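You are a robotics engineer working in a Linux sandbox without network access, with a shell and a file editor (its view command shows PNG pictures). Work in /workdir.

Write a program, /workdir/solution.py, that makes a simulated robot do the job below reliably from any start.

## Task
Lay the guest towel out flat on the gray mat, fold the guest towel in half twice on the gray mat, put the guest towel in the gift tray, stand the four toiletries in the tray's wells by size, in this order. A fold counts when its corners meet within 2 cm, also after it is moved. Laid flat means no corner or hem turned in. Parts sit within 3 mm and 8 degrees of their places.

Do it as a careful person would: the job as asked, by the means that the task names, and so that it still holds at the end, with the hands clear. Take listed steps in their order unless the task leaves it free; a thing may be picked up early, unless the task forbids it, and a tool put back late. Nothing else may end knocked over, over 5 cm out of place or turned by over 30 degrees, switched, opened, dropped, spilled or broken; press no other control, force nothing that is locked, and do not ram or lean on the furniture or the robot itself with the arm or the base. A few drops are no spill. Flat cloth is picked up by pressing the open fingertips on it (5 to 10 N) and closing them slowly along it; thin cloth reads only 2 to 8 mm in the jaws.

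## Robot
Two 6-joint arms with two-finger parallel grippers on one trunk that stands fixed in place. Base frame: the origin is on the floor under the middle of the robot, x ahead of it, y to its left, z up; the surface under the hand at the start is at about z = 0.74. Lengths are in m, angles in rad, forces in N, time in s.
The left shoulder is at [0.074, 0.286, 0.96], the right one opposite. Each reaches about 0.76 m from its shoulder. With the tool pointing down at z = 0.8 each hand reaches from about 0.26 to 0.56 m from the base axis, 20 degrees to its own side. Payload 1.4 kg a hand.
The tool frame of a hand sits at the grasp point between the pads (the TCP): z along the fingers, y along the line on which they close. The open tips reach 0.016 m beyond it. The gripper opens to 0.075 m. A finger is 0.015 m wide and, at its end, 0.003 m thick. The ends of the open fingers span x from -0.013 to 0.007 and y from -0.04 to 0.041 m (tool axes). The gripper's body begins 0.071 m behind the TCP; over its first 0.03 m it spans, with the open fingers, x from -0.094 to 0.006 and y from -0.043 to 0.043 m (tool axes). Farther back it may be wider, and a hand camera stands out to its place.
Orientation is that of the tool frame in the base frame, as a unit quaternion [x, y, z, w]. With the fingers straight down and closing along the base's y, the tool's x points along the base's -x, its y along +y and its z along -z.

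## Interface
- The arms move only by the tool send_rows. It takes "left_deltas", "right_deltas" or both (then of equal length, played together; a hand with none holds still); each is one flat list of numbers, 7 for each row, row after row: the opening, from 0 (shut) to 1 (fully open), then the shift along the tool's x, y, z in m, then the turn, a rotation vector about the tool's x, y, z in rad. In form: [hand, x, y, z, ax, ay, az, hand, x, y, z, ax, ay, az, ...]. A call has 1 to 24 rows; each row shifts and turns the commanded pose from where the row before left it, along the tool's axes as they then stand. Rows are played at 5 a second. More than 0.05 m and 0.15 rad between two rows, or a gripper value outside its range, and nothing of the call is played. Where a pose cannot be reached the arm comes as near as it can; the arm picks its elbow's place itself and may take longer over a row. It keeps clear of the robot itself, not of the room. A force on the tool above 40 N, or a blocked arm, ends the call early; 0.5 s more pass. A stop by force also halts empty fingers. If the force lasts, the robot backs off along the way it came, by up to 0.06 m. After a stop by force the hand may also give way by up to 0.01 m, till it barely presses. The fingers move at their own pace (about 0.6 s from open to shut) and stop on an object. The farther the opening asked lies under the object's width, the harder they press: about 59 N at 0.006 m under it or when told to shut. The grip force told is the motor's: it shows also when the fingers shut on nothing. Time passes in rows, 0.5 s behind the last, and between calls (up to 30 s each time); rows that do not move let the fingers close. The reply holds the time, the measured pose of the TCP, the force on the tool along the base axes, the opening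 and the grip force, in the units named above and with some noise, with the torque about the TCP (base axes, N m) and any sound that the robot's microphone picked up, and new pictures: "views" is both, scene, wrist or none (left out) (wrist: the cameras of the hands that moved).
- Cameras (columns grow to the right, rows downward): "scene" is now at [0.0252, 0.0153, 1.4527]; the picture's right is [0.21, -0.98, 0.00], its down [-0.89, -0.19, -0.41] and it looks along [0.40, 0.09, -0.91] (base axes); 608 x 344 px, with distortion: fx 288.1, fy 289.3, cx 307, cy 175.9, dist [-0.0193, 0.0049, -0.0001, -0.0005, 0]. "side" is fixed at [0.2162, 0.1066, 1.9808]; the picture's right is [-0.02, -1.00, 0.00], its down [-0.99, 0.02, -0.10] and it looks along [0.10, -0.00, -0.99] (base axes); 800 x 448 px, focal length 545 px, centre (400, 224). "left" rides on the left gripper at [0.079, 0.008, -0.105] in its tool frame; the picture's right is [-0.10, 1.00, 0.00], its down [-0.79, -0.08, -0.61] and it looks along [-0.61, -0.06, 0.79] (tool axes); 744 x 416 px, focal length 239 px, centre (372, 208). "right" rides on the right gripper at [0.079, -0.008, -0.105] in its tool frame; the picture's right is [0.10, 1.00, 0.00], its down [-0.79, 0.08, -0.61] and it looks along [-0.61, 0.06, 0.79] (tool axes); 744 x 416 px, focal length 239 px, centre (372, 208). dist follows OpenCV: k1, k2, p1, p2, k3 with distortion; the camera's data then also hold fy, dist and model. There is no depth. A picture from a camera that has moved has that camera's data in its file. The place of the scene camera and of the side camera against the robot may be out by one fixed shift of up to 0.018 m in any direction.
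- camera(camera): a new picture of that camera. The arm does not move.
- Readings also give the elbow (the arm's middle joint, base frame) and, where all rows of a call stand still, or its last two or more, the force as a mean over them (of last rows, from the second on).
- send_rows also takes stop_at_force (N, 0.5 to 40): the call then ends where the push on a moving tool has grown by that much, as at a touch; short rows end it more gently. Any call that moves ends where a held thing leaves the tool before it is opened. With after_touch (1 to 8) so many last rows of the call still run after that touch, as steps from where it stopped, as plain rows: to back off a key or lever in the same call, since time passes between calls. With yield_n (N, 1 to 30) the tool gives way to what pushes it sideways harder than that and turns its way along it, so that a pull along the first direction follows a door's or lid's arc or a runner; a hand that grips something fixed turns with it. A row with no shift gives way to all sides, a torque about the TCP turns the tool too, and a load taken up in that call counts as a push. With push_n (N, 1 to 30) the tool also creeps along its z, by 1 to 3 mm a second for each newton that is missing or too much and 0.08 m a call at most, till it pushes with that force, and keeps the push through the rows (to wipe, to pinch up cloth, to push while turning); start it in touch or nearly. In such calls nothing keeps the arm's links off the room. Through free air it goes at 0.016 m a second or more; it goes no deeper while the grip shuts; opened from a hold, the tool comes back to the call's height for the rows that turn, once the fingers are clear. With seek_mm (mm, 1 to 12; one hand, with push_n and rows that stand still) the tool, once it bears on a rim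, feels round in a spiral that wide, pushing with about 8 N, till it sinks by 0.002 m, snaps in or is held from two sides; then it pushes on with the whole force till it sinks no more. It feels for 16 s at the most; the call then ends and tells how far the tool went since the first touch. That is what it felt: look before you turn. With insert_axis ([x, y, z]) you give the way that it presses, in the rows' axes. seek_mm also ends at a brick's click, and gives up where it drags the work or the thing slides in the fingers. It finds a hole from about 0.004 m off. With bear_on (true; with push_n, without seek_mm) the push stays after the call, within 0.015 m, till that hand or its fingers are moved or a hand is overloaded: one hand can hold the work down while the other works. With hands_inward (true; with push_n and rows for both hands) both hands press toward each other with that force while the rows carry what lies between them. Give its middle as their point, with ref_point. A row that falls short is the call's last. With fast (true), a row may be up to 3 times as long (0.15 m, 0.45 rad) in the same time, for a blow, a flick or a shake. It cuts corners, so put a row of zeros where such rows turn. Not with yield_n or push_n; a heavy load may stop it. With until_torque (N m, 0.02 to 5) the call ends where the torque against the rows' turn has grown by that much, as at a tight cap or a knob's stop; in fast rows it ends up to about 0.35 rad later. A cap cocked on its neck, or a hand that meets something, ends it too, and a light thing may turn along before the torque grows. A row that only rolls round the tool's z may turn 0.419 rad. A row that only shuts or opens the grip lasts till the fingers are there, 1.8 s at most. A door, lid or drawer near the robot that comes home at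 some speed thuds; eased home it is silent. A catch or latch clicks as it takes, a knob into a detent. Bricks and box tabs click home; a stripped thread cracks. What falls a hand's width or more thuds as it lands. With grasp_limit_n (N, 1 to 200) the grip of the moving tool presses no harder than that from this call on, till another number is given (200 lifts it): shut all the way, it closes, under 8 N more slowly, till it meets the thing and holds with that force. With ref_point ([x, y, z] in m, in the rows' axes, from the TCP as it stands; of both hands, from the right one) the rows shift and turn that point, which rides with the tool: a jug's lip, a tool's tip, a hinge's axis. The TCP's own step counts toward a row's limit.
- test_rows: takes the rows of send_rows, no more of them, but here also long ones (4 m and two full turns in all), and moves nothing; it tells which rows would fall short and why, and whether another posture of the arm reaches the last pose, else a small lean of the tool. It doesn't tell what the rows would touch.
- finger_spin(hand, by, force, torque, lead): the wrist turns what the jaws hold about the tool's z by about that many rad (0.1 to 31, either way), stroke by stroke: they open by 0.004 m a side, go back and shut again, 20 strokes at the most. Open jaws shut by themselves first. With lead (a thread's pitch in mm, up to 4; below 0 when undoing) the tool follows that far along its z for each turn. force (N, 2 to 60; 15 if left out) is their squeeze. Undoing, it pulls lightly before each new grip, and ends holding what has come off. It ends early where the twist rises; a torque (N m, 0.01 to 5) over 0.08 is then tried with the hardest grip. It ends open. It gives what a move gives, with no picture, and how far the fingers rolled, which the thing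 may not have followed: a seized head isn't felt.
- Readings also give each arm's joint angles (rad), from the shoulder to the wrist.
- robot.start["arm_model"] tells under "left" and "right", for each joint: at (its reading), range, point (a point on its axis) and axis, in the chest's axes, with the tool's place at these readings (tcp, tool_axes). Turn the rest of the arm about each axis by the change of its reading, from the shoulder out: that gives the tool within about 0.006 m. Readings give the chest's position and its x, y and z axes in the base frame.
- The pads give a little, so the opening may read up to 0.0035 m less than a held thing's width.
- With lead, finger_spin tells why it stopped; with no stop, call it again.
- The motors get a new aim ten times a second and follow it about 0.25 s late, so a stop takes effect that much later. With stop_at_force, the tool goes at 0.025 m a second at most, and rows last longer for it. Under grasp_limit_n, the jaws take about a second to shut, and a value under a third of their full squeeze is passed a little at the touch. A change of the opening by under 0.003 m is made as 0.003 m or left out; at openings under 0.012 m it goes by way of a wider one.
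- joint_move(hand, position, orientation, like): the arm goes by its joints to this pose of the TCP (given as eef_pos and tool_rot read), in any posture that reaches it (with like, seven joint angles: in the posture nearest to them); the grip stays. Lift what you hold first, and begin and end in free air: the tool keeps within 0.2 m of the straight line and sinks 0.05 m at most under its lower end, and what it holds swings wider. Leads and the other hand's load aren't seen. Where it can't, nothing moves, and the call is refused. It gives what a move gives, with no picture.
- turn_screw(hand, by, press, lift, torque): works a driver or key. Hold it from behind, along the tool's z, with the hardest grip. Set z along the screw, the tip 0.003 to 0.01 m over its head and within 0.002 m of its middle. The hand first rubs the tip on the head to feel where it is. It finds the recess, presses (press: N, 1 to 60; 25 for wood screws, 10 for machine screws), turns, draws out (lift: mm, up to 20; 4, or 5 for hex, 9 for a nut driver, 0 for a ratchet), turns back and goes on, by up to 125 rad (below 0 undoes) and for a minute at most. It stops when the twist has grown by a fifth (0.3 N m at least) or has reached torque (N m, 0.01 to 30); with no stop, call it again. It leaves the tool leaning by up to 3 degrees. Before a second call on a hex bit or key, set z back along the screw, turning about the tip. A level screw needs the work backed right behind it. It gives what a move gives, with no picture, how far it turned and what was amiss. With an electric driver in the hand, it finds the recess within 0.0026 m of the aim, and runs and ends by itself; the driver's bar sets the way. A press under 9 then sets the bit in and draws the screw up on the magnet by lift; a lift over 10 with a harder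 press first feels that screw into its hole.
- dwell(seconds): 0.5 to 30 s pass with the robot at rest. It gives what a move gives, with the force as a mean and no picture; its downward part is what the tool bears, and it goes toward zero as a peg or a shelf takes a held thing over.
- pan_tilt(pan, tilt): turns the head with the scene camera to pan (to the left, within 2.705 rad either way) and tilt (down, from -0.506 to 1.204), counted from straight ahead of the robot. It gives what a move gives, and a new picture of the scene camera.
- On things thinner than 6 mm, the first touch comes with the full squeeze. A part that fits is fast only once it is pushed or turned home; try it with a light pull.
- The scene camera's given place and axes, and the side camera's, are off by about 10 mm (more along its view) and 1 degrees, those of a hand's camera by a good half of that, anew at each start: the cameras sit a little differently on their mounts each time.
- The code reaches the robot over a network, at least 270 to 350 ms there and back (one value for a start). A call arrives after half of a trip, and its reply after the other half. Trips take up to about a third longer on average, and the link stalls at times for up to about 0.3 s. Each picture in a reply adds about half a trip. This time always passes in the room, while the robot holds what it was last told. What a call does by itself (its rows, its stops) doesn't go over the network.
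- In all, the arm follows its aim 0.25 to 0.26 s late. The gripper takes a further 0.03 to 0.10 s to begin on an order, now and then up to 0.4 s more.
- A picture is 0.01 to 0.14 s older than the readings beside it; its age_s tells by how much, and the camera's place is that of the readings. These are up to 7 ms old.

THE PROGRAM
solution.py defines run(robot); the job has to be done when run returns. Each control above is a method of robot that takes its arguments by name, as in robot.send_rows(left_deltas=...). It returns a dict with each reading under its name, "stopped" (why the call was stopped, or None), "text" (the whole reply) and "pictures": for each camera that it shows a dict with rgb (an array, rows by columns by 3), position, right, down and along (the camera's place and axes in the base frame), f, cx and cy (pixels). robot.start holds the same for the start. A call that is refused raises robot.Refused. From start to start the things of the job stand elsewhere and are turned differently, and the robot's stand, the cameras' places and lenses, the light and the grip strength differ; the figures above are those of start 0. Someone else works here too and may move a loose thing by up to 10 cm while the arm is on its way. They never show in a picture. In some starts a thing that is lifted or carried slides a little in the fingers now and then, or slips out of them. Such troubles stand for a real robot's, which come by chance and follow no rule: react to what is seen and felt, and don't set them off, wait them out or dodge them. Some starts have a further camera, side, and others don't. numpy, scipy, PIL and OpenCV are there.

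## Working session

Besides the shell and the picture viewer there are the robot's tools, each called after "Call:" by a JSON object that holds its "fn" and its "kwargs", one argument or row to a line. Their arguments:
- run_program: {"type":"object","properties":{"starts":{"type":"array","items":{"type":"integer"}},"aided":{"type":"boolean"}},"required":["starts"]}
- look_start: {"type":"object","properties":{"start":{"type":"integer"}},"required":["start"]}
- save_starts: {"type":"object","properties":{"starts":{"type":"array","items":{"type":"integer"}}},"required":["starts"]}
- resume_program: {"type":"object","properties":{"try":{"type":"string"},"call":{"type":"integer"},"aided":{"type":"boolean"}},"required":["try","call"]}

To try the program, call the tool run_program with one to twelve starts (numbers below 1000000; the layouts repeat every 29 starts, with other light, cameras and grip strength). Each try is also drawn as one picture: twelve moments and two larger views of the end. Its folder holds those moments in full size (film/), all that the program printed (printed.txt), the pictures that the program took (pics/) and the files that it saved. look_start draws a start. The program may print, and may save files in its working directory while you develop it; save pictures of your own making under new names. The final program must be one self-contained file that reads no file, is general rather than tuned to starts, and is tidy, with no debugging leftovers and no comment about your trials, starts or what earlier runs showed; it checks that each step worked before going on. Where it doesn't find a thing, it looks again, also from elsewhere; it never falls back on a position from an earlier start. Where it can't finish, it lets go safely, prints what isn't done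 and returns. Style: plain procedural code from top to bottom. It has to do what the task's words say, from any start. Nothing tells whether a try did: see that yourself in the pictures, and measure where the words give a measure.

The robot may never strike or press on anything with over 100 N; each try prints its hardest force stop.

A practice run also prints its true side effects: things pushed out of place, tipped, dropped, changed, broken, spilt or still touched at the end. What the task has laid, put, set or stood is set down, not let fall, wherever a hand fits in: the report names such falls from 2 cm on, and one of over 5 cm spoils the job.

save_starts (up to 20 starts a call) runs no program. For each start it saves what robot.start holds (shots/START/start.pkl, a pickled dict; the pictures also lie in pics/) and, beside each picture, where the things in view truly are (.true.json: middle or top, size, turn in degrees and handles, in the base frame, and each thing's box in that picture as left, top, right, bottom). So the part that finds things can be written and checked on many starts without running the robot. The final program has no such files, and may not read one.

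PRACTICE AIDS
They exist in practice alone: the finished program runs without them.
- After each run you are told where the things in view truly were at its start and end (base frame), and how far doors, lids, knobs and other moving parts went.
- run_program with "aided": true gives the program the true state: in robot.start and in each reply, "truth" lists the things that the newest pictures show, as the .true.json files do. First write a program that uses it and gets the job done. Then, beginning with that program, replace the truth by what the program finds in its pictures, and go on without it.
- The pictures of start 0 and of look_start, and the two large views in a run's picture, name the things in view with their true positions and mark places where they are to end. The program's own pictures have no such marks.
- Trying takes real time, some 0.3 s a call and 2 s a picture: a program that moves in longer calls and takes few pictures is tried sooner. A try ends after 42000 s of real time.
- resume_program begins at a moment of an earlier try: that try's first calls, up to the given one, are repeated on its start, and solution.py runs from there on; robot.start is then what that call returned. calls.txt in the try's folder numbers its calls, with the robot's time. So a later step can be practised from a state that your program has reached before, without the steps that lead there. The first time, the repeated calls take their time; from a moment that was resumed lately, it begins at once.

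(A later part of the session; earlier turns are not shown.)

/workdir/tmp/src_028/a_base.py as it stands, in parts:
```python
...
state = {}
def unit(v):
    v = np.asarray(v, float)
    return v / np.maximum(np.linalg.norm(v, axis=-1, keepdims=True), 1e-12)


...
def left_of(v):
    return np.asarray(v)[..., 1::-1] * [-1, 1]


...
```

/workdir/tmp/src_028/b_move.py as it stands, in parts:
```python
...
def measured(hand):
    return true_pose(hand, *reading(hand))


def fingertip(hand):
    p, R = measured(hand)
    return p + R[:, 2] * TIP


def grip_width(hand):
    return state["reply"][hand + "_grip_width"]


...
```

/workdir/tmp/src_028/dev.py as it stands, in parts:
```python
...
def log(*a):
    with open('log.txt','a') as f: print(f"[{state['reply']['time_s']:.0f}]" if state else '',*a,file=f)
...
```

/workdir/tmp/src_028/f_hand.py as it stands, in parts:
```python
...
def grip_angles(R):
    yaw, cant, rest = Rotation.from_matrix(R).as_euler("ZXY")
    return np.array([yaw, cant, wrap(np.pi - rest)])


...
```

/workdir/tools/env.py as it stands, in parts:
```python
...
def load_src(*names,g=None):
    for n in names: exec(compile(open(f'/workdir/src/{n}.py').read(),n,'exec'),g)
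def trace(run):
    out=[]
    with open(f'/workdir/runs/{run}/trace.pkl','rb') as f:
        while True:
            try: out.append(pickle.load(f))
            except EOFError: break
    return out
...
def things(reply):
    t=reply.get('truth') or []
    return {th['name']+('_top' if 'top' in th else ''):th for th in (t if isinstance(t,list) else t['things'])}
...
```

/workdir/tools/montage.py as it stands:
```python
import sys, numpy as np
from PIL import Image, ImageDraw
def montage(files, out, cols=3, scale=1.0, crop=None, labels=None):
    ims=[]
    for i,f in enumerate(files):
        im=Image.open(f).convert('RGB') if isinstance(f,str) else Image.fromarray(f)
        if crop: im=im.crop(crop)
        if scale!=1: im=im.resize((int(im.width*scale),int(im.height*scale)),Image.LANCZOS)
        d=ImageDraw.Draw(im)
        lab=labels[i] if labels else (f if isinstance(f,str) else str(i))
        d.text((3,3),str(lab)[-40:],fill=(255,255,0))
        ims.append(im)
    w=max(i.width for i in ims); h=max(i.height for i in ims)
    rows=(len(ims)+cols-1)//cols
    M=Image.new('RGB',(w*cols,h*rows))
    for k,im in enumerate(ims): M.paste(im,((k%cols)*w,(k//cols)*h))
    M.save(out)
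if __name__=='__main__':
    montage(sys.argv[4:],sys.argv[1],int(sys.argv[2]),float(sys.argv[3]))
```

```bash
cd /workdir && cat tools/fake.py | head -80; cat tools/f2b.py
```

```text
# offline smoke test: flat-shaded pictures, perfect arms, towel follows a script
import sys,pickle,numpy as np,os,json,importlib.util,cv2,copy,time
sys.path.insert(0,'/workdir/tools')
import viz
from scipy.spatial.transform import Rotation as Rot
class Fake:
    class Refused(Exception): pass
    def __init__(s,n,mod):
        s.start=pickle.load(open(f'/workdir/shots/{n%29}/start.pkl','rb')); s.m=mod; s.T=viz.truth(n)
        s.start['truth']=list(s.T.values()); s.r=dict(s.start); s.k=0; s.mount={}; s.releases=0; s.held=False; s.shut=False
        for h in('left','right'):
            p,R=s.pose(s.start,h); q=s.start['pictures'][h]; s.mount[h]=R.T@(np.array(q['position'])-p),R.T@np.column_stack([q['right'],q['down'],q['along']])
        s.head=dict(s.start['pictures']['scene']); s.mat=np.array(s.T['gray mat_top']['top'][:2])
    def pose(s,r,h): return np.array(r[h+'_eef_pos']),Rot.from_quat(r[h+'_tool_rot']).as_matrix()
    def towel(s):
        k=s.releases-1; m=s.m; f=lambda P:m.from_frame(np.array(P),m.state['place'])
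        if k<0:
            e=pickle.load(open('/workdir/tmp/rims.pkl','rb'))[0]; o=s.mat-[0.371,0.19]; return e[4][:,:2]+o,e[2][::3]+o
        if k==0: P=f([[0.06,0.15],[0.06,-0.18],[0.3,-0.06],[0.31,0.15]]); return P[[3,0,1,2]],P
        if k==1 and s.held and s.r['left_eef_pos'][2]>0.79 and s.r['right_eef_pos'][2]>0.79 and s.r['left_grip_width']<0.01 and s.r['right_grip_width']<0.01: P=f([[0.02,0.188],[0.02,-0.188],[0.155,-0.188],[0.155,0.188]])
        elif k==1: P=f([[0,0.188],[0,-0.188],[0.258,-0.188],[0.258,0.188]])
        elif k==2: P=f([[0.02,0.188],[0.02,-0.188],[0.15,-0.188],[0.15,0.188]])-[0,m.V['way']*m.V['draw']*(s.held and s.shut)]
        elif m.state.get('expect') is not None: P=m.from_frame(np.array([[.098,.068],[-.098,.068],[-.098,-.068],[.098,-.068]]),m.state['expect'])
        else: P=f((np.array([[0.025,0.188],[0.025,0.005],[0.155,0.005],[0.155,0.188]])-[0,m.V['draw']])*[1,m.V['way']])[::m.V['way']]
        return P,P
    def render(s,name,r):
        q=dict(s.head if name=='scene' else s.start['pictures'][name])
        if name!='scene':
            p,R=s.pose(r,name); cp,cR=s.mount[name]; A=R@cR; q.update(position=p+R@cp,right=A[:,0],down=A[:,1],along=A[:,2])
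        q={k:(np.array(v) if isinstance(v,list) else v) for k,v in q.items()}
        if q.get('dist') is None: q.pop('dist',None)
        im=np.zeros_like(q['rgb']); im[:]=(200,155,105)
        def poly(P,col):
            P=np.concatenate([np.linspace(a,b,20) for a,b in zip(P,np.roll(P,-1,0))]); uv=viz.proj(q,P)-0.5; uv=np.clip(uv[np.isfinite(uv).all(1)],-9000,9000)
            if len(uv)>2: cv2.fillPoly(im,[np.round(uv*16).astype(np.int32)],col,cv2.LINE_AA,4)
        poly(viz.rect(s.mat,[0.4,0.9],0,0.7413)[::30],(150,150,150))
        b=s.T['black prep board']; poly(viz.rect(b['centre'],b['size'],b['yaw'],0.75)[::30],(70,70,72))
        b=s.T['gift tray']; poly(viz.rect(b['centre'],b['size'],b['yaw'],0.774)[::30],(105,80,70))
        P=s.towel()[1]; poly(np.c_[P,np.full(len(P),0.745 if s.releases<4 else s.m.ground(P.mean(0))+0.015)],(160,135,200))
        if name!='scene':
            for side in(1,-1):
                uv=viz.proj(q,p+s.m.finger_points(r[name+'_grip_width']+0.002,side)@R.T)-0.5; cv2.fillConvexPoly(im,cv2.convexHull(np.round(uv).astype(np.int32)),(35,35,35))
        q['rgb']=im; return q
    def done(s,r,cams):
        r['pictures']={c:s.render(c,r) for c in cams}; t=copy.deepcopy(s.start['truth'])
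        for x in t:
            if x['name']=='guest towel': x['own_corners']=np.c_[s.towel()[0],np.full(4,0.743)].tolist(); x['lies_open']=1.0 if s.releases==2 else 0.4
        r['truth']=t; s.r=r; return r
    def pan_tilt(s,pan,tilt):
        a=np.array([np.cos(pan)*np.cos(tilt),np.sin(pan)*np.cos(tilt),-np.sin(tilt)]); r=np.array([np.sin(pan),-np.cos(pan),0])
        s.head.update(along=a,right=r,down=np.cross(a,r)); return s.done(dict(s.r),['scene'])
    def camera(s,camera): return s.done(dict(s.r),[camera])
    def send_rows(s,**k):
        r=dict(s.r); lim=3 if k.get('fast') else 1; s.k+=1; hs=[h for h in('left','right') if h+'_deltas' in k]; r['stopped']=None; r['text']=''
        for h in hs:
            p,R=s.pose(r,h)
            rows=np.array(k[h+'_deltas']).reshape(-1,7); assert 1<=len(rows)<=24
            bad=9;room=9
            for row in rows:
                assert np.linalg.norm(row[1:4])<=0.05*lim+1e-9 and np.linalg.norm(row[4:])<=0.15*lim+1e-9
                p=p+R@row[1:4];R=R@Rot.from_rotvec(row[4:]).as_matrix()
                bad=min(bad,s.m.reach_margin(h,p,R)); room=min(room,s.m.clearance(p+s.m.hand_points(h,row[0]*0.075)@R.T).min())
            if bad<0 or room<0: print('  call',s.k,h,'margin',round(float(bad),3),'room',round(float(room),3),p.round(3),s.m.joint_angles(h,p,R)[0].round(1))
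            if 'push_n' in k: p=p+R[:,2]*(0.7445-p[2]-0.016*R[2,2])/R[2,2]; s.held=True
            r[h+'_eef_pos']=p.tolist();r[h+'_tool_rot']=Rot.from_matrix(R).as_quat().tolist();r[h+'_grip_width']=max(0.005,row[0]*0.075)
        if s.held and 'push_n' not in k and row[0]>0.1 and all(r[h+'_grip_width']>0.01 for h in('left','right')) and s.shut: s.held=False; s.releases+=1
        s.shut=any(r[h+'_grip_width']<0.01 for h in('left','right'))
        r['time_s']+=len(rows)*0.2+0.9
        return s.done(r,{'wrist':hs,'scene':['scene'],'both':hs+['scene']}.get(k.get('views'),[]))
for n in map(int,sys.argv[1:]):
    d=f'/workdir/tmp/fake_start{n}'; os.system(f'rm -rf {d}; mkdir -p {d}/pics'); os.chdir(d); t0=time.time()
    sp=importlib.util.spec_from_file_location('sol','/workdir/solution.py');m=importlib.util.module_from_spec(sp);sp.loader.exec_module(m)
    f=Fake(n,m); m.run(f); print(n,'ok sim',round(f.r['time_s']),'calls',f.k,'real',round(time.time()-t0)); sys.stdout.flush(); os.system('grep -E "${PAT:-MISS}" log.txt | grep -v TOWEL | grep -v "^  #" | head -20')
import sys,re,glob,numpy as np
np.set_printoptions(precision=1,suppress=True,sign='+')
A=lambda s:np.array([float(x) for x in s.split()])*100
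for d in sorted(glob.glob(f'/workdir/runs/{sys.argv[1]}_*')):
    t=open(d+'/log.txt').read()
    if 'fold2 TOWEL' not in t: continue
    way=-1 if "'way': -1" in t else 1
    t=t[t.index('fold1 TOWEL'):t.index('fold2 TOWEL')+400]; L=[l for l in t.split('\n') if not l.startswith('  #')]
    c=np.array(eval(re.search(r'(\[\[.*?\]\])',L[0])[1]))*100; y=np.argsort(c[:,1]); R=y[:2][np.argsort(c[y[:2],2])]; Lf=y[2:][np.argsort(c[y[2:],2])]; order=[Lf[0],Lf[1],R[1],R[0]][::way]; c0=c[order][0]
    S=np.array([[0,1],[way,0],[0,0]]); print(d[-9:],re.search("'draw': [\d.]+",open(d+'/log.txt').read())[0],'(along,across)'); seen=None
    for l in L[1:]:
        m=re.match(r'\[\d+\] (far left|edge) \[(.*?)\] (None|\[.*?\])',l)
        if m: seen=m[1][:4],(None if m[3]=='None' else np.append(A(m[3][1:-1]),0)),np.append(A(m[2]),0)
        m=re.match(r'\[(\d+)\] (hover|opened|fold2) TOWEL (\[\[.*?\]\]) open \S+ top (\S+)',l)
        if m:
            c=np.array(eval(m[3]))[order]*100
            print('   ',m[1],m[2][:5],'L1 moved',(c[0]-c0)@S,'L3',(c[2]-c[0])@S,'L4',(c[3]-c[0])@S,'top %.1f'%(float(m[4])*100-74.1),*((seen[0],'guess',(seen[2]-c[0])@S,'seen',None if seen[1] is None else (seen[1]-c[0])@S) if seen else ())); seen=None
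        m=re.match(r'\[\d+\] slip \[(.*?)\] \[(.*?)\]',l)
        if m: print('        slip',A(m[1]),A(m[2])/100)
```

```bash
cd /workdir && python3 tools/f2b.py 028 | sed 's/  */ /g' | cut -c1-150
```

```text
start1743 'draw': 0.0 (along,across)
 250 hover L1 moved [-0.8 +0.1] L3 [-6.3 -1.8] L4 [-7.2 -1. ] top 7.9 far guess [+1.5 -0.7] seen [+0.8 -0.9]
 253 hover L1 moved [+2.3 -0.7] L3 [-4.7 -0.7] L4 [-6.6 +0. ] top 6.3 edge guess [-2.3 -0.1] seen [+0.5 +0. ]
 257 hover L1 moved [+4.5 -1.2] L3 [-4.6 -0.7] L4 [-6.5 -0.1] top 5.5 edge guess [-1.7 +0.5] seen [+0.7 +0.6]
 259 hover L1 moved [+5.4 -1.5] L3 [-2.8 +0.1] L4 [-4.6 +0.8] top 5.0 edge guess [-0.2 +0.9] seen [+0.7 +1. ]
 262 hover L1 moved [+5.4 -1.5] L3 [-1.9 +0. ] L4 [-3.7 +0.6] top 5.4 edge guess [+0.7 +1. ] seen [+0.7 +1. ]
 slip [-0. -0.1 +2.8] [+0. +0.7 +0. ]
 264 opene L1 moved [+5.4 -1.5] L3 [-1.4 -0.6] L4 [-4.2 +0.1] top 4.4
 270 fold2 L1 moved [+5.4 -1.5] L3 [+0. +0.9] L4 [-1.5 +0.4] top 3.7
start1791 'draw': 0.08 (along,across)
 228 hover L1 moved [-2.5 -0.1] L3 [-12.7 -2.1] L4 [-13.6 -2.1] top 7.6 far guess [-4.7 -1.1] seen [+0.5 -0.5]
 231 hover L1 moved [-1.2 -0.4] L3 [-4.1 -0.4] L4 [-5.3 -0.5] top 6.5 edge guess [-0.8 -0.2] seen [+0.5 -0.1]
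 235 hover L1 moved [-1.2 -0.4] L3 [-2.7 -0.3] L4 [-3.9 -0.4] top 5.0 edge guess [+0.5 -0.1] seen [+0.7 -0. ]
 slip [+0.2 +0.1 +2.7] [+0.1 +0.5 +0. ]
 237 opene L1 moved [-1.2 -0.4] L3 [-1.7 -0.5] L4 [-3.1 -0.5] top 4.4
 243 fold2 L1 moved [-1.2 -0.4] L3 [+0.1 +0.6] L4 [-1.6 -0.5] top 4.1
start1819 'draw': 0.08 (along,across)
 250 hover L1 moved [-1.5 +0.1] L3 [-14.1 +0.8] L4 [-15.1 -0.2] top 7.6 far guess [-6.2 +1.2] seen [-0.4 +1.4]
 253 hover L1 moved [+0.2 -0.4] L3 [-5.3 +1.9] L4 [-6.7 +0.9] top 8.7 edge guess [-2. +1.9] seen [+0.5 +1.7]
 258 hover L1 moved [+2.1 -0.9] L3 [-4.8 +1.8] L4 [-6.1 +0.9] top 6.7 edge guess [-1.4 +2.2] seen [+0.6 +2.1]
 260 hover L1 moved [+3.9 -1. ] L3 [-4.4 +2. ] L4 [-5.8 +1.1] top 6.5 edge guess [-1.2 +2.2] seen [+0.6 +2.1]
 263 hover L1 moved [+4.9 -1.2] L3 [-3.7 +2.1] L4 [-5.1 +1.1] top 6.4 edge guess [-0.4 +2.3] seen [+0.5 +2.2]
 slip [+0.1 +1. +2.7] [-0.1 +0.8 +0.4]
 265 opene L1 moved [+4.9 -1.2] L3 [-2. +2.] L4 [-4.5 +1.3] top 4.4
 271 fold2 L1 moved [+5. -1.2] L3 [-1.2 +2.3] L4 [-3.1 +1.9] top 4.4
start1866 'draw': 0.0 (along,across)
 241 hover L1 moved [-1.3 +0.5] L3 [-6.3 -1.1] L4 [-7.3 -1. ] top 8.0 far guess [+1.8 -0.8] seen [+0.2 -0.3]
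 243 hover L1 moved [-1. +0.5] L3 [-3.6 -0.1] L4 [-5.3 -0.1] top 6.8 edge guess [-0.1 -0.3] seen [+0.2 -0.3]
 247 hover L1 moved [-1. +0.5] L3 [-3. -0.1] L4 [-4.8 -0.1] top 4.7 edge guess [+0.2 -0.3] seen [+0.3 -0.3]
 slip [+0.2 +0.1 +2.8] [-0. +0.8 +0.4]
 250 opene L1 moved [-1. +0.5] L3 [-2. -0.4] L4 [-3.7 +0.1] top 3.8
 256 fold2 L1 moved [-1. +0.5] L3 [-1.3 +0. ] L4 [-3.4 +0.5] top 3.8
start1886 'draw': 0.08 (along,across)
 210 hover L1 moved [-2.7 -0.2] L3 [-12.4 +0. ] L4 [-13. -1.7] top 8.2 far guess [-4.7 -0.2] seen [+0.1 -0.2]
 214 hover L1 moved [-0.7 -0.7] L3 [-4.5 +0.9] L4 [-5.5 -0.8] top 6.0 edge guess [-1.9 +0.3] seen [-0.1 +0.3]
 218 hover L1 moved [+1.2 -1.1] L3 [-4.1 +1.3] L4 [-5.1 -0.3] top 5.3 edge guess [-2. +0.8] seen [+0.1 +0.8]
 220 hover L1 moved [+2.8 -1.1] L3 [-4.1 +1.4] L4 [-5.1 -0.2] top 5.1 edge guess [-1.6 +0.8] seen [+0. +0.8]
 223 hover L1 moved [+3.2 -1.3] L3 [-2.6 +1.4] L4 [-3.7 -0.3] top 5.0 edge guess [-0.4 +1. ] seen [+0. +1.]
 slip [-0.1 +0.3 +2.6] [+0. +0.7 +0.1]
 225 opene L1 moved [+3.1 -1.2] L3 [-1.6 +1.3] L4 [-2.7 +0.2] top 4.4
 231 fold2 L1 moved [+3.1 -1.2] L3 [-0.8 +1.7] L4 [-2.1 +0.7] top 4.2
start1926 'draw': 0.08 (along,across)
 219 hover L1 moved [-1.8 -0.2] L3 [-13.4 -0.8] L4 [-14.6 -0.9] top 8.3 far guess [-6.2 +0.5] seen [-0.5 +0.5]
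 222 hover L1 moved [+0.8 -1. ] L3 [-5.3 +0.9] L4 [-7.4 +0.4] top 7.8 edge guess [-3.1 +1.3] seen [-0.2 +1.5]
 226 hover L1 moved [+1.6 -1.3] L3 [-3.3 +1.3] L4 [-5.4 +0.9] top 6.7 edge guess [-1. +1.8] seen [-0.1 +1.8]
 229 hover L1 moved [+1.6 -1.3] L3 [-2.2 +1.4] L4 [-4.3 +1. ] top 6.9 edge guess [-0.1 +1.8] seen [-0.1 +1.8]
 slip [+0.3 -0.1 +2.7] [+0.1 +0.6 +0. ]
 232 opene L1 moved [+1.6 -1.3] L3 [-1.3 +0.5] L4 [-4.9 +0.7] top 4.6
 238 fold2 L1 moved [+1.6 -1.3] L3 [+0.2 +1.3] L4 [-2.4 +0.9] top 4.4
start1968 'draw': 0.08 (along,across)
 250 hover L1 moved [-2.4 -0.5] L3 [-10.2 +0.7] L4 [-11.4 -0.8] top 7.4 far guess [-3.5 +0. ] seen [+0. -0.2]
 252 hover L1 moved [-2.2 -0.5] L3 [-4. +0.8] L4 [-5. -0.7] top 7.6 edge guess [-0.2 -0.2] seen [+0.4 -0.2]
 257 hover L1 moved [-1.1 -1. ] L3 [-3.5 +0.6] L4 [-4.5 -0.9] top 6.6 edge guess [-0.7 +0.3] seen [+0.1 +0.3]
 259 hover L1 moved [-0.4 -0.8] L3 [-3.5 +0.9] L4 [-4.5 -0.7] top 6.7 edge guess [-0.6 +0.1] seen [+0.2 +0.2]
 262 hover L1 moved [-0.4 -0.9] L3 [-2.9 +0.8] L4 [-3.9 -0.8] top 6.6 edge guess [+0.2 +0.2] seen [+0.4 +0.3]
 slip [-0.1 -0.2 +2.6] [-0. -0.2 +0. ]
 264 opene L1 moved [-0.4 -0.9] L3 [-2.3 +1.3] L4 [-3.9 -0.7] top 5.9
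 273 fold2 L1 moved [+0.9 -1. ] L3 [+0.7 +1.1] L4 [-1. +0.8] top 4.4
start2000 'draw': 0.0 (along,across)
 235 hover L1 moved [-1.1 +0.3] L3 [-6. +0.5] L4 [-6.7 -1.4] top 7.9 far guess [+2. -0.4] seen [+0.4 -0.3]
 237 hover L1 moved [-1.1 +0.3] L3 [-2.9 +0.7] L4 [-3.9 -1.1] top 7.1 edge guess [+0.4 -0.3] seen [+0.4 -0.3]
 241 hover L1 moved [-1.3 +0.5] L3 [-2.5 +0.2] L4 [-3.5 -1.6] top 6.2 edge guess [+0.6 -0.5] seen [+0.5 -0.5]
 slip [+0.1 -0.1 +2.6] [-0. +0.8 +0.2]
 244 opene L1 moved [-1.3 +0.5] L3 [-1.7 +0. ] L4 [-2.5 -1.3] top 6.1
 250 fold2 L1 moved [-1.2 +0.5] L3 [+0.1 -0.3] L4 [-1.6 +0.1] top 4.1
start2016 'draw': 0.08 (along,across)
 378 hover L1 moved [-0.2 +0. ] L3 [-14.9 +3.7] L4 [-15.7 +2.8] top 7.0 far guess [-6.7 +4.3] seen [+0. +2.5]
 380 hover L1 moved [-0.2 +0. ] L3 [-10.1 +3.1] L4 [-12.3 +2.3] top 7.0 edge guess [-6.7 +4.3] seen None
 384 hover L1 moved [-0.2 +0. ] L3 [-10.2 +3.2] L4 [-12.3 +2.3] top 6.5 edge guess [-6.7 +4.3] seen None
 387 hover L1 moved [-0.2 +0. ] L3 [-10.3 +2.7] L4 [-12.6 +1.5] top 7.0 edge guess [-6.7 +4.3] seen None
 390 hover L1 moved [-0.2 +0. ] L3 [-10.1 +2.7] L4 [-12.2 +1.5] top 7.2 edge guess [-6.7 +4.3] seen None
 slip [-0.2 -0. +2.7] [-0.2 +0.9 +0.7]
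 392 opene L1 moved [-0.2 +0. ] L3 [-9.3 +1.4] L4 [-11.7 +1. ] top 5.5
 398 fold2 L1 moved [-0.2 +0. ] L3 [-8.5 +1.8] L4 [-10.8 +1.7] top 5.5
start2048 'draw': 0.08 (along,across)
 231 hover L1 moved [-1.6 -0.4] L3 [-13.5 -0.2] L4 [-13.8 -2.2] top 8.0 far guess [-5.7 +0.6] seen [+0. +0.7]
 234 hover L1 moved [-0.5 -0.7] L3 [-4. +1.] L4 [-4.8 -1. ] top 6.9 edge guess [-1.1 +1. ] seen [+0.4 +1.1]
 238 hover L1 moved [-0.3 -0.8] L3 [-2.9 +1.2] L4 [-3.7 -0.8] top 5.6 edge guess [+0.2 +1.2] seen [+0.5 +1.2]
 240 hover L1 moved [-0.3 -0.8] L3 [-2.6 +1.2] L4 [-3.4 -0.8] top 5.8 edge guess [+0.5 +1.2] seen [+0.4 +1.2]
 slip [-0. +0.1 +2.8] [+0.1 +0.8 +0.3]
 243 opene L1 moved [-0.3 -0.8] L3 [-1.6 +1.2] L4 [-2.6 -0.6] top 5.8
 249 fold2 L1 moved [-0.3 -0.8] L3 [-0.6 +1.3] L4 [-1.9 +0.6] top 4.6
start2061 'draw': 0.08 (along,across)
 318 hover L1 moved [-3.5 +0.6] L3 [-11.6 -1.5] L4 [-12.3 +0.1] top 7.3 far guess [-4. -0.1] seen [+0.4 +0.4]
 320 hover L1 moved [-1.9 +0. ] L3 [-5.2 +0.1] L4 [-5.9 +1.7] top 6.4 edge guess [-1.2 +1. ] seen [+0.9 +1. ]
 324 hover L1 moved [+1.2 -1.5] L3 [-5.1 +1.3] L4 [-5.7 +2.8] top 4.8 edge guess [-2.2 +2.5] seen [+0.5 +2.5]
 327 hover L1 moved [+3.9 -1.7] L3 [-5.4 +1.4] L4 [-6. +2.9] top 5.0 edge guess [-2.2 +2.7] seen [+0.6 +2.6]
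 329 hover L1 moved [+6.6 -1.9] L3 [-5.5 +1.5] L4 [-6.1 +3.1] top 4.8 edge guess [-2.1 +2.8] seen [+0.6 +2.8]
 slip [+0.1 -2.8 +2.7] [+0. -0.3 -0. ]
 332 opene L1 moved [+6.4 -1.8] L3 [-4.9 +0.8] L4 [-6.2 +2.3] top 4.1
 342 fold2 L1 moved [+7.4 -3.3] L3 [-1.6 +1.5] L4 [-2.8 +2.5] top 3.6/workdir/tools/f2b.py:10: SyntaxWarning: invalid escape sequence '\d'
  S=np.array([[0,1],[way,0],[0,0]]); print(d[-9:],re.search("'draw': [\d.]+",open(d+'/log.txt').read())[0],'(along,across)'); seen=None
```

```bash
cd /workdir && for r in 016_start3 018_start22 019_start41 024_start350 025_start712 027_start1392; do echo == $r; sed -n '/^def second_fold/,/^def [a-z_]*(.*[^)]$/p' runs/$r/solution.py | sed -n '1,22p' | grep -nE "stops|track|hover|span|arc|high" | cut -c1-220 | head -7; done
```

```text
== 016_start3
8:    def track_of(grip):
9:        return [hover(grip, 0.012, 0.035, V["cant"] * 0.8), *arc(grip, crease, crease - 0.02, V["high2"])]
10:    log("fold2", steady_tilt("left", grip, track_of))
15:    for k, stop in enumerate(track_of(grip)):
18:        if k == 2: tw("arc")
19:    if not carry({"left": [hover(landing, 0.01, 0.045, V["cant"])]}, 0.025, DEV_BOTH):
21:    tw("hover2")
== 018_start22
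8:    def track_of(grip):
9:        return [hover(grip, 0.012, 0.035, V["cant"] * 0.8), *arc(grip, crease, crease - 0.02, V["high2"])]
10:    log("fold2", steady_tilt("left", grip, track_of))
15:    for k, stop in enumerate(track_of(grip)):
18:        if k == 2: tw("arc")
19:    if not carry({"left": [hover(end, 0.005, 0.045, 0.3)]}, 0.025, DEV_BOTH):
21:    tw("hover2")
== 019_start41
8:    def track_of(grip):
9:        return [hover(grip, 0.012, 0.035, V["cant"] * 0.8), *arc(grip, crease, crease - 0.02, V["high2"])]
10:    log("fold2", steady_tilt("left", grip, track_of))
15:    for k, stop in enumerate(track_of(grip)):
18:        if k == 2: tw("arc")
19:    if not carry({"left": [hover(end, 0.005, 0.045, 0.3)]}, 0.025, DEV_BOTH):
21:    tw("hover2")
== 024_start350
7:    span = length(far_left - far_right) - grip["depth"]
9:    def track_of(grip):
10:        return [hover(grip, *stop) for stop in ((0.012, 0.035, 0.5), (0.06, 0.045, 0.4), (0.45 * span, 0.06, 0.0), (span - 0.095, 0.055, -0.35))]
11:    log("fold2", steady_tilt("left", grip, track_of))
12:    if not take("left", grip, rim) or not carry({"left": track_of(grip) + track_of(grip)[-1:]}, 0.025, "wrist"):
14:    tw("hover2")
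21:    if not carry({"left": [hover(end, -0.006, 0.045, 0.3)] * 2}, 0.015, DEV_VIEWS):
== 025_start712
6:    span = length(far_left - far_right) - grip["depth"]
8:    def track_of(grip):
9:        return [hover(grip, *stop) for stop in ((0.012, 0.035, 0.5), (0.06, 0.045, 0.4), (0.45 * span, 0.06, 0.0), (span - 0.095, 0.06, -0.35))]
10:    log("fold2", steady_tilt("left", grip, track_of))
11:    if not take("left", grip, rim) or not carry({"left": track_of(grip) + track_of(grip)[-1:]}, 0.025, "wrist"):
== 027_start1392
6:    span = length(far_left - far_right) - grip["depth"]
8:    def track_of(grip):
9:        return [hover(grip, *stop) for stop in ((0.012, 0.035, 0.5), (0.06, 0.045, 0.4), (0.45 * span, 0.06, 0.0), (span - 0.095, 0.06, -0.35))]
10:    log("fold2", steady_tilt("left", grip, track_of))
11:    if not take({"left": grip}, rim) or not carry({"left": track_of(grip) + track_of(grip)[-1:]}, 0.025, "wrist"):
```

```bash
cd /workdir && cat > tools/c2.py <<'E'
# c2.py RUN : L3 and L4 in the tool frame (cm; along fingers from tip (flap), closing axis toward scoop side, hemward) from the fold-2 grip on
import sys,re,glob,numpy as np
sys.path.insert(0,'/workdir/tools')
from env import *
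load_src('a_base','b_move','c_see','d_survey','e_tray','f_hand',g=globals())
for d in sorted(glob.glob(f'/workdir/runs/{sys.argv[1]}_*')):
    T={e['n']:e for e in trace(d.split('/')[-1])}; order=None; way=-1 if "'way': -1" in open(d+'/log.txt').read() else 1; n=0; on=False
    for l in open(d+'/log.txt'):
        if l.startswith('  #'): n=int(l.split()[0][1:]); continue
        m=re.match(r'\[(\d+)\] fold1 TOWEL (\[\[.*?\]\]) open',l)
        if m:
            c=np.array(eval(m[2])); y=np.argsort(c[:,1]); R=y[:2][np.argsort(c[y[:2],2])]; L=y[2:][np.argsort(c[y[2:],2])]; order=[L[0],L[1],R[1],R[0]][::way]; on=True; c=c[order]*100
            al=unit((c[0]-c[3])[:2]); print(d[-4:],'before: L3 inside by %.1f, hemward %.1f, z %.1f %.1f'%((c[2]-c[3])[:2]@al,(c[2]-c[3])[:2]@(-way*left_of(al)),c[2,2]-74.1,c[3,2]-74.1)); c0=c
        if 'fold2 TOWEL' in l: on=False
        if on and re.match(r'\[\d+\] (closed|held2|far)',l):
            e=T[n]; t=things(e['reply']).get('guest towel')
            if not t: continue
            state['error']=e['st']['error']; state['reply']=e['reply']; tip=fingertip('left'); Rm=measured('left')[1]; o=(np.array(t['own_corners'])[order][2:]-tip)@Rm*100*[1,way,-1]
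            print('    %-7s'%l.split()[1],' | '.join('flap %+.1f y %+.1f x %+.1f'%tuple(p[::-1]) for p in o),'d %.1f'%(o[0,2]-o[1,2]),'w %.1f'%(1000*grip_width('left')),'cant %.2f'%grip_angles(Rm)[1], 'tip in by %.1f z %.1f'%((tip*100-c0[3])[:2]@al,tip[2]*100-74.1) if 'closed' in l else '')
E
python3 tools/c2.py 028
```

```text
1743 before: L3 inside by 0.4, hemward 0.4, z 1.4 0.2
    closed  flap +2.3 y -0.5 x -1.7 | flap -0.2 y -0.6 x -2.5 d 2.5 w 4.4 cant -0.47 tip in by 3.5 z 1.0
    far     flap +2.5 y -0.4 x -1.8 | flap -0.1 y -0.5 x -2.6 d 2.6 w 4.3 cant 0.32 
    held2   flap +2.1 y -0.4 x -1.9 | flap -0.5 y -0.5 x -2.5 d 2.6 w 4.3 cant 0.70 
1791 before: L3 inside by 0.4, hemward 0.8, z 1.4 0.2
    closed  flap +2.3 y -0.6 x -2.6 | flap +0.3 y -0.7 x -2.7 d 2.1 w 4.4 cant -0.46 tip in by 3.4 z 0.7
    far     flap +1.9 y -0.3 x -2.6 | flap -0.3 y -0.5 x -2.7 d 2.2 w 4.4 cant 0.33 
    held2   flap +1.6 y -0.3 x -2.6 | flap -0.6 y -0.5 x -2.6 d 2.2 w 4.4 cant 0.50 
1819 before: L3 inside by 0.7, hemward 0.3, z 1.7 0.2
    closed  flap -0.1 y -0.1 x -2.6 | flap -1.4 y -0.6 x -0.9 d 1.2 w 3.8 cant -0.47 tip in by 2.4 z 1.2
    far     flap +0.4 y +0.2 x -2.5 | flap -0.3 y -0.4 x -1.1 d 0.7 w 3.5 cant 0.33 
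    held2   flap +0.3 y -0.3 x -2.5 | flap -0.5 y -1.0 x -1.1 d 0.8 w 3.5 cant 0.80 
1866 before: L3 inside by 1.2, hemward -0.6, z 2.5 0.2
    closed  flap +0.4 y -0.2 x -2.8 | flap -1.2 y -1.2 x -2.3 d 1.6 w 5.4 cant -0.47 tip in by 2.3 z 1.1
    far     flap +0.2 y -0.2 x -2.8 | flap -1.8 y -0.5 x -2.1 d 2.0 w 5.1 cant 0.34 
    held2   flap -0.0 y -0.3 x -2.8 | flap -2.1 y -0.6 x -1.9 d 2.1 w 5.1 cant 0.75 
1886 before: L3 inside by 0.7, hemward 0.6, z 1.5 0.2
    closed  flap +1.4 y -0.0 x -3.1 | flap -0.1 y -0.3 x -1.4 d 1.5 w 6.8 cant -0.47 tip in by 2.9 z 1.0
    far     flap +1.6 y +0.3 x -3.1 | flap +0.4 y +0.1 x -1.4 d 1.2 w 6.0 cant 0.33 
    held2   flap +1.7 y +0.3 x -3.3 | flap +0.3 y +0.1 x -1.5 d 1.4 w 5.0 cant 0.75 
1926 before: L3 inside by 0.4, hemward -0.1, z 1.8 0.2
    closed  flap +2.0 y +0.1 x -1.9 | flap -0.1 y -0.4 x -2.1 d 2.1 w 5.9 cant -0.49 tip in by 3.4 z 0.6
    far     flap +2.4 y +0.4 x -2.0 | flap +0.5 y -0.3 x -2.0 d 1.9 w 5.8 cant 0.33 
    held2   flap +2.2 y +0.3 x -2.2 | flap +0.1 y -0.8 x -1.8 d 2.1 w 5.8 cant 0.60 
1968 before: L3 inside by 1.2, hemward 0.7, z 0.7 0.2
    closed  flap +1.9 y +0.3 x -3.3 | flap -0.1 y -0.4 x -2.1 d 1.9 w 6.3 cant 0.49 tip in by 3.3 z 0.5
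    far     flap +1.4 y +0.7 x -3.6 | flap -0.3 y -0.0 x -2.1 d 1.7 w 6.5 cant -0.33 
    held2   flap +1.2 y +0.6 x -3.5 | flap -0.5 y -0.2 x -1.9 d 1.7 w 6.5 cant -0.16 
2000 before: L3 inside by 0.8, hemward 0.8, z 1.4 0.2
    closed  flap +1.0 y -0.5 x -2.5 | flap -0.4 y -0.7 x -0.4 d 1.4 w 7.8 cant -0.47 tip in by 2.9 z 1.1
    far     flap +1.1 y -0.2 x -2.5 | flap +0.2 y -0.3 x -0.3 d 0.9 w 5.1 cant 0.33 
    held2   flap +0.8 y -0.3 x -2.5 | flap -0.0 y -0.4 x -0.4 d 0.8 w 5.1 cant 0.75 
2016 before: L3 inside by 0.7, hemward 1.1, z 1.3 0.2
    closed  flap +0.0 y -0.2 x +0.0 | flap -0.4 y -0.4 x +1.7 d 0.4 w 3.8 cant -0.46 tip in by 2.3 z 1.6
    far     flap +1.1 y -0.0 x -0.3 | flap +0.5 y -0.1 x +1.4 d 0.5 w 3.5 cant 0.34 
    held2   flap +1.3 y -0.4 x -0.5 | flap +1.1 y -1.4 x +1.7 d 0.2 w 2.9 cant 0.90 
2048 before: L3 inside by 0.8, hemward 0.7, z 1.5 0.2
    closed  flap +0.3 y -0.1 x -2.3 | flap -0.2 y -0.3 x -0.1 d 0.5 w 5.9 cant -0.48 tip in by 3.1 z 1.1
    far     flap +0.8 y +0.0 x -2.4 | flap +0.4 y -0.0 x -0.1 d 0.4 w 5.3 cant 0.33 
    held2   flap +0.7 y -0.2 x -2.3 | flap +0.2 y -0.3 x -0.0 d 0.6 w 5.3 cant 0.76 
2061 before: L3 inside by 0.7, hemward -0.7, z 1.3 0.2
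    closed  flap +2.2 y -0.1 x -0.4 | flap +0.0 y -0.5 x -2.0 d 2.1 w 7.8 cant 0.47 tip in by 3.5 z 0.6
    far     flap +1.8 y +0.1 x -0.4 | flap +0.2 y -0.1 x -1.9 d 1.6 w 5.3 cant -0.34 
    held2   flap +1.5 y +0.1 x -0.3 | flap -0.1 y -0.1 x -1.9 d 1.6 w 5.3 cant -0.30 
```

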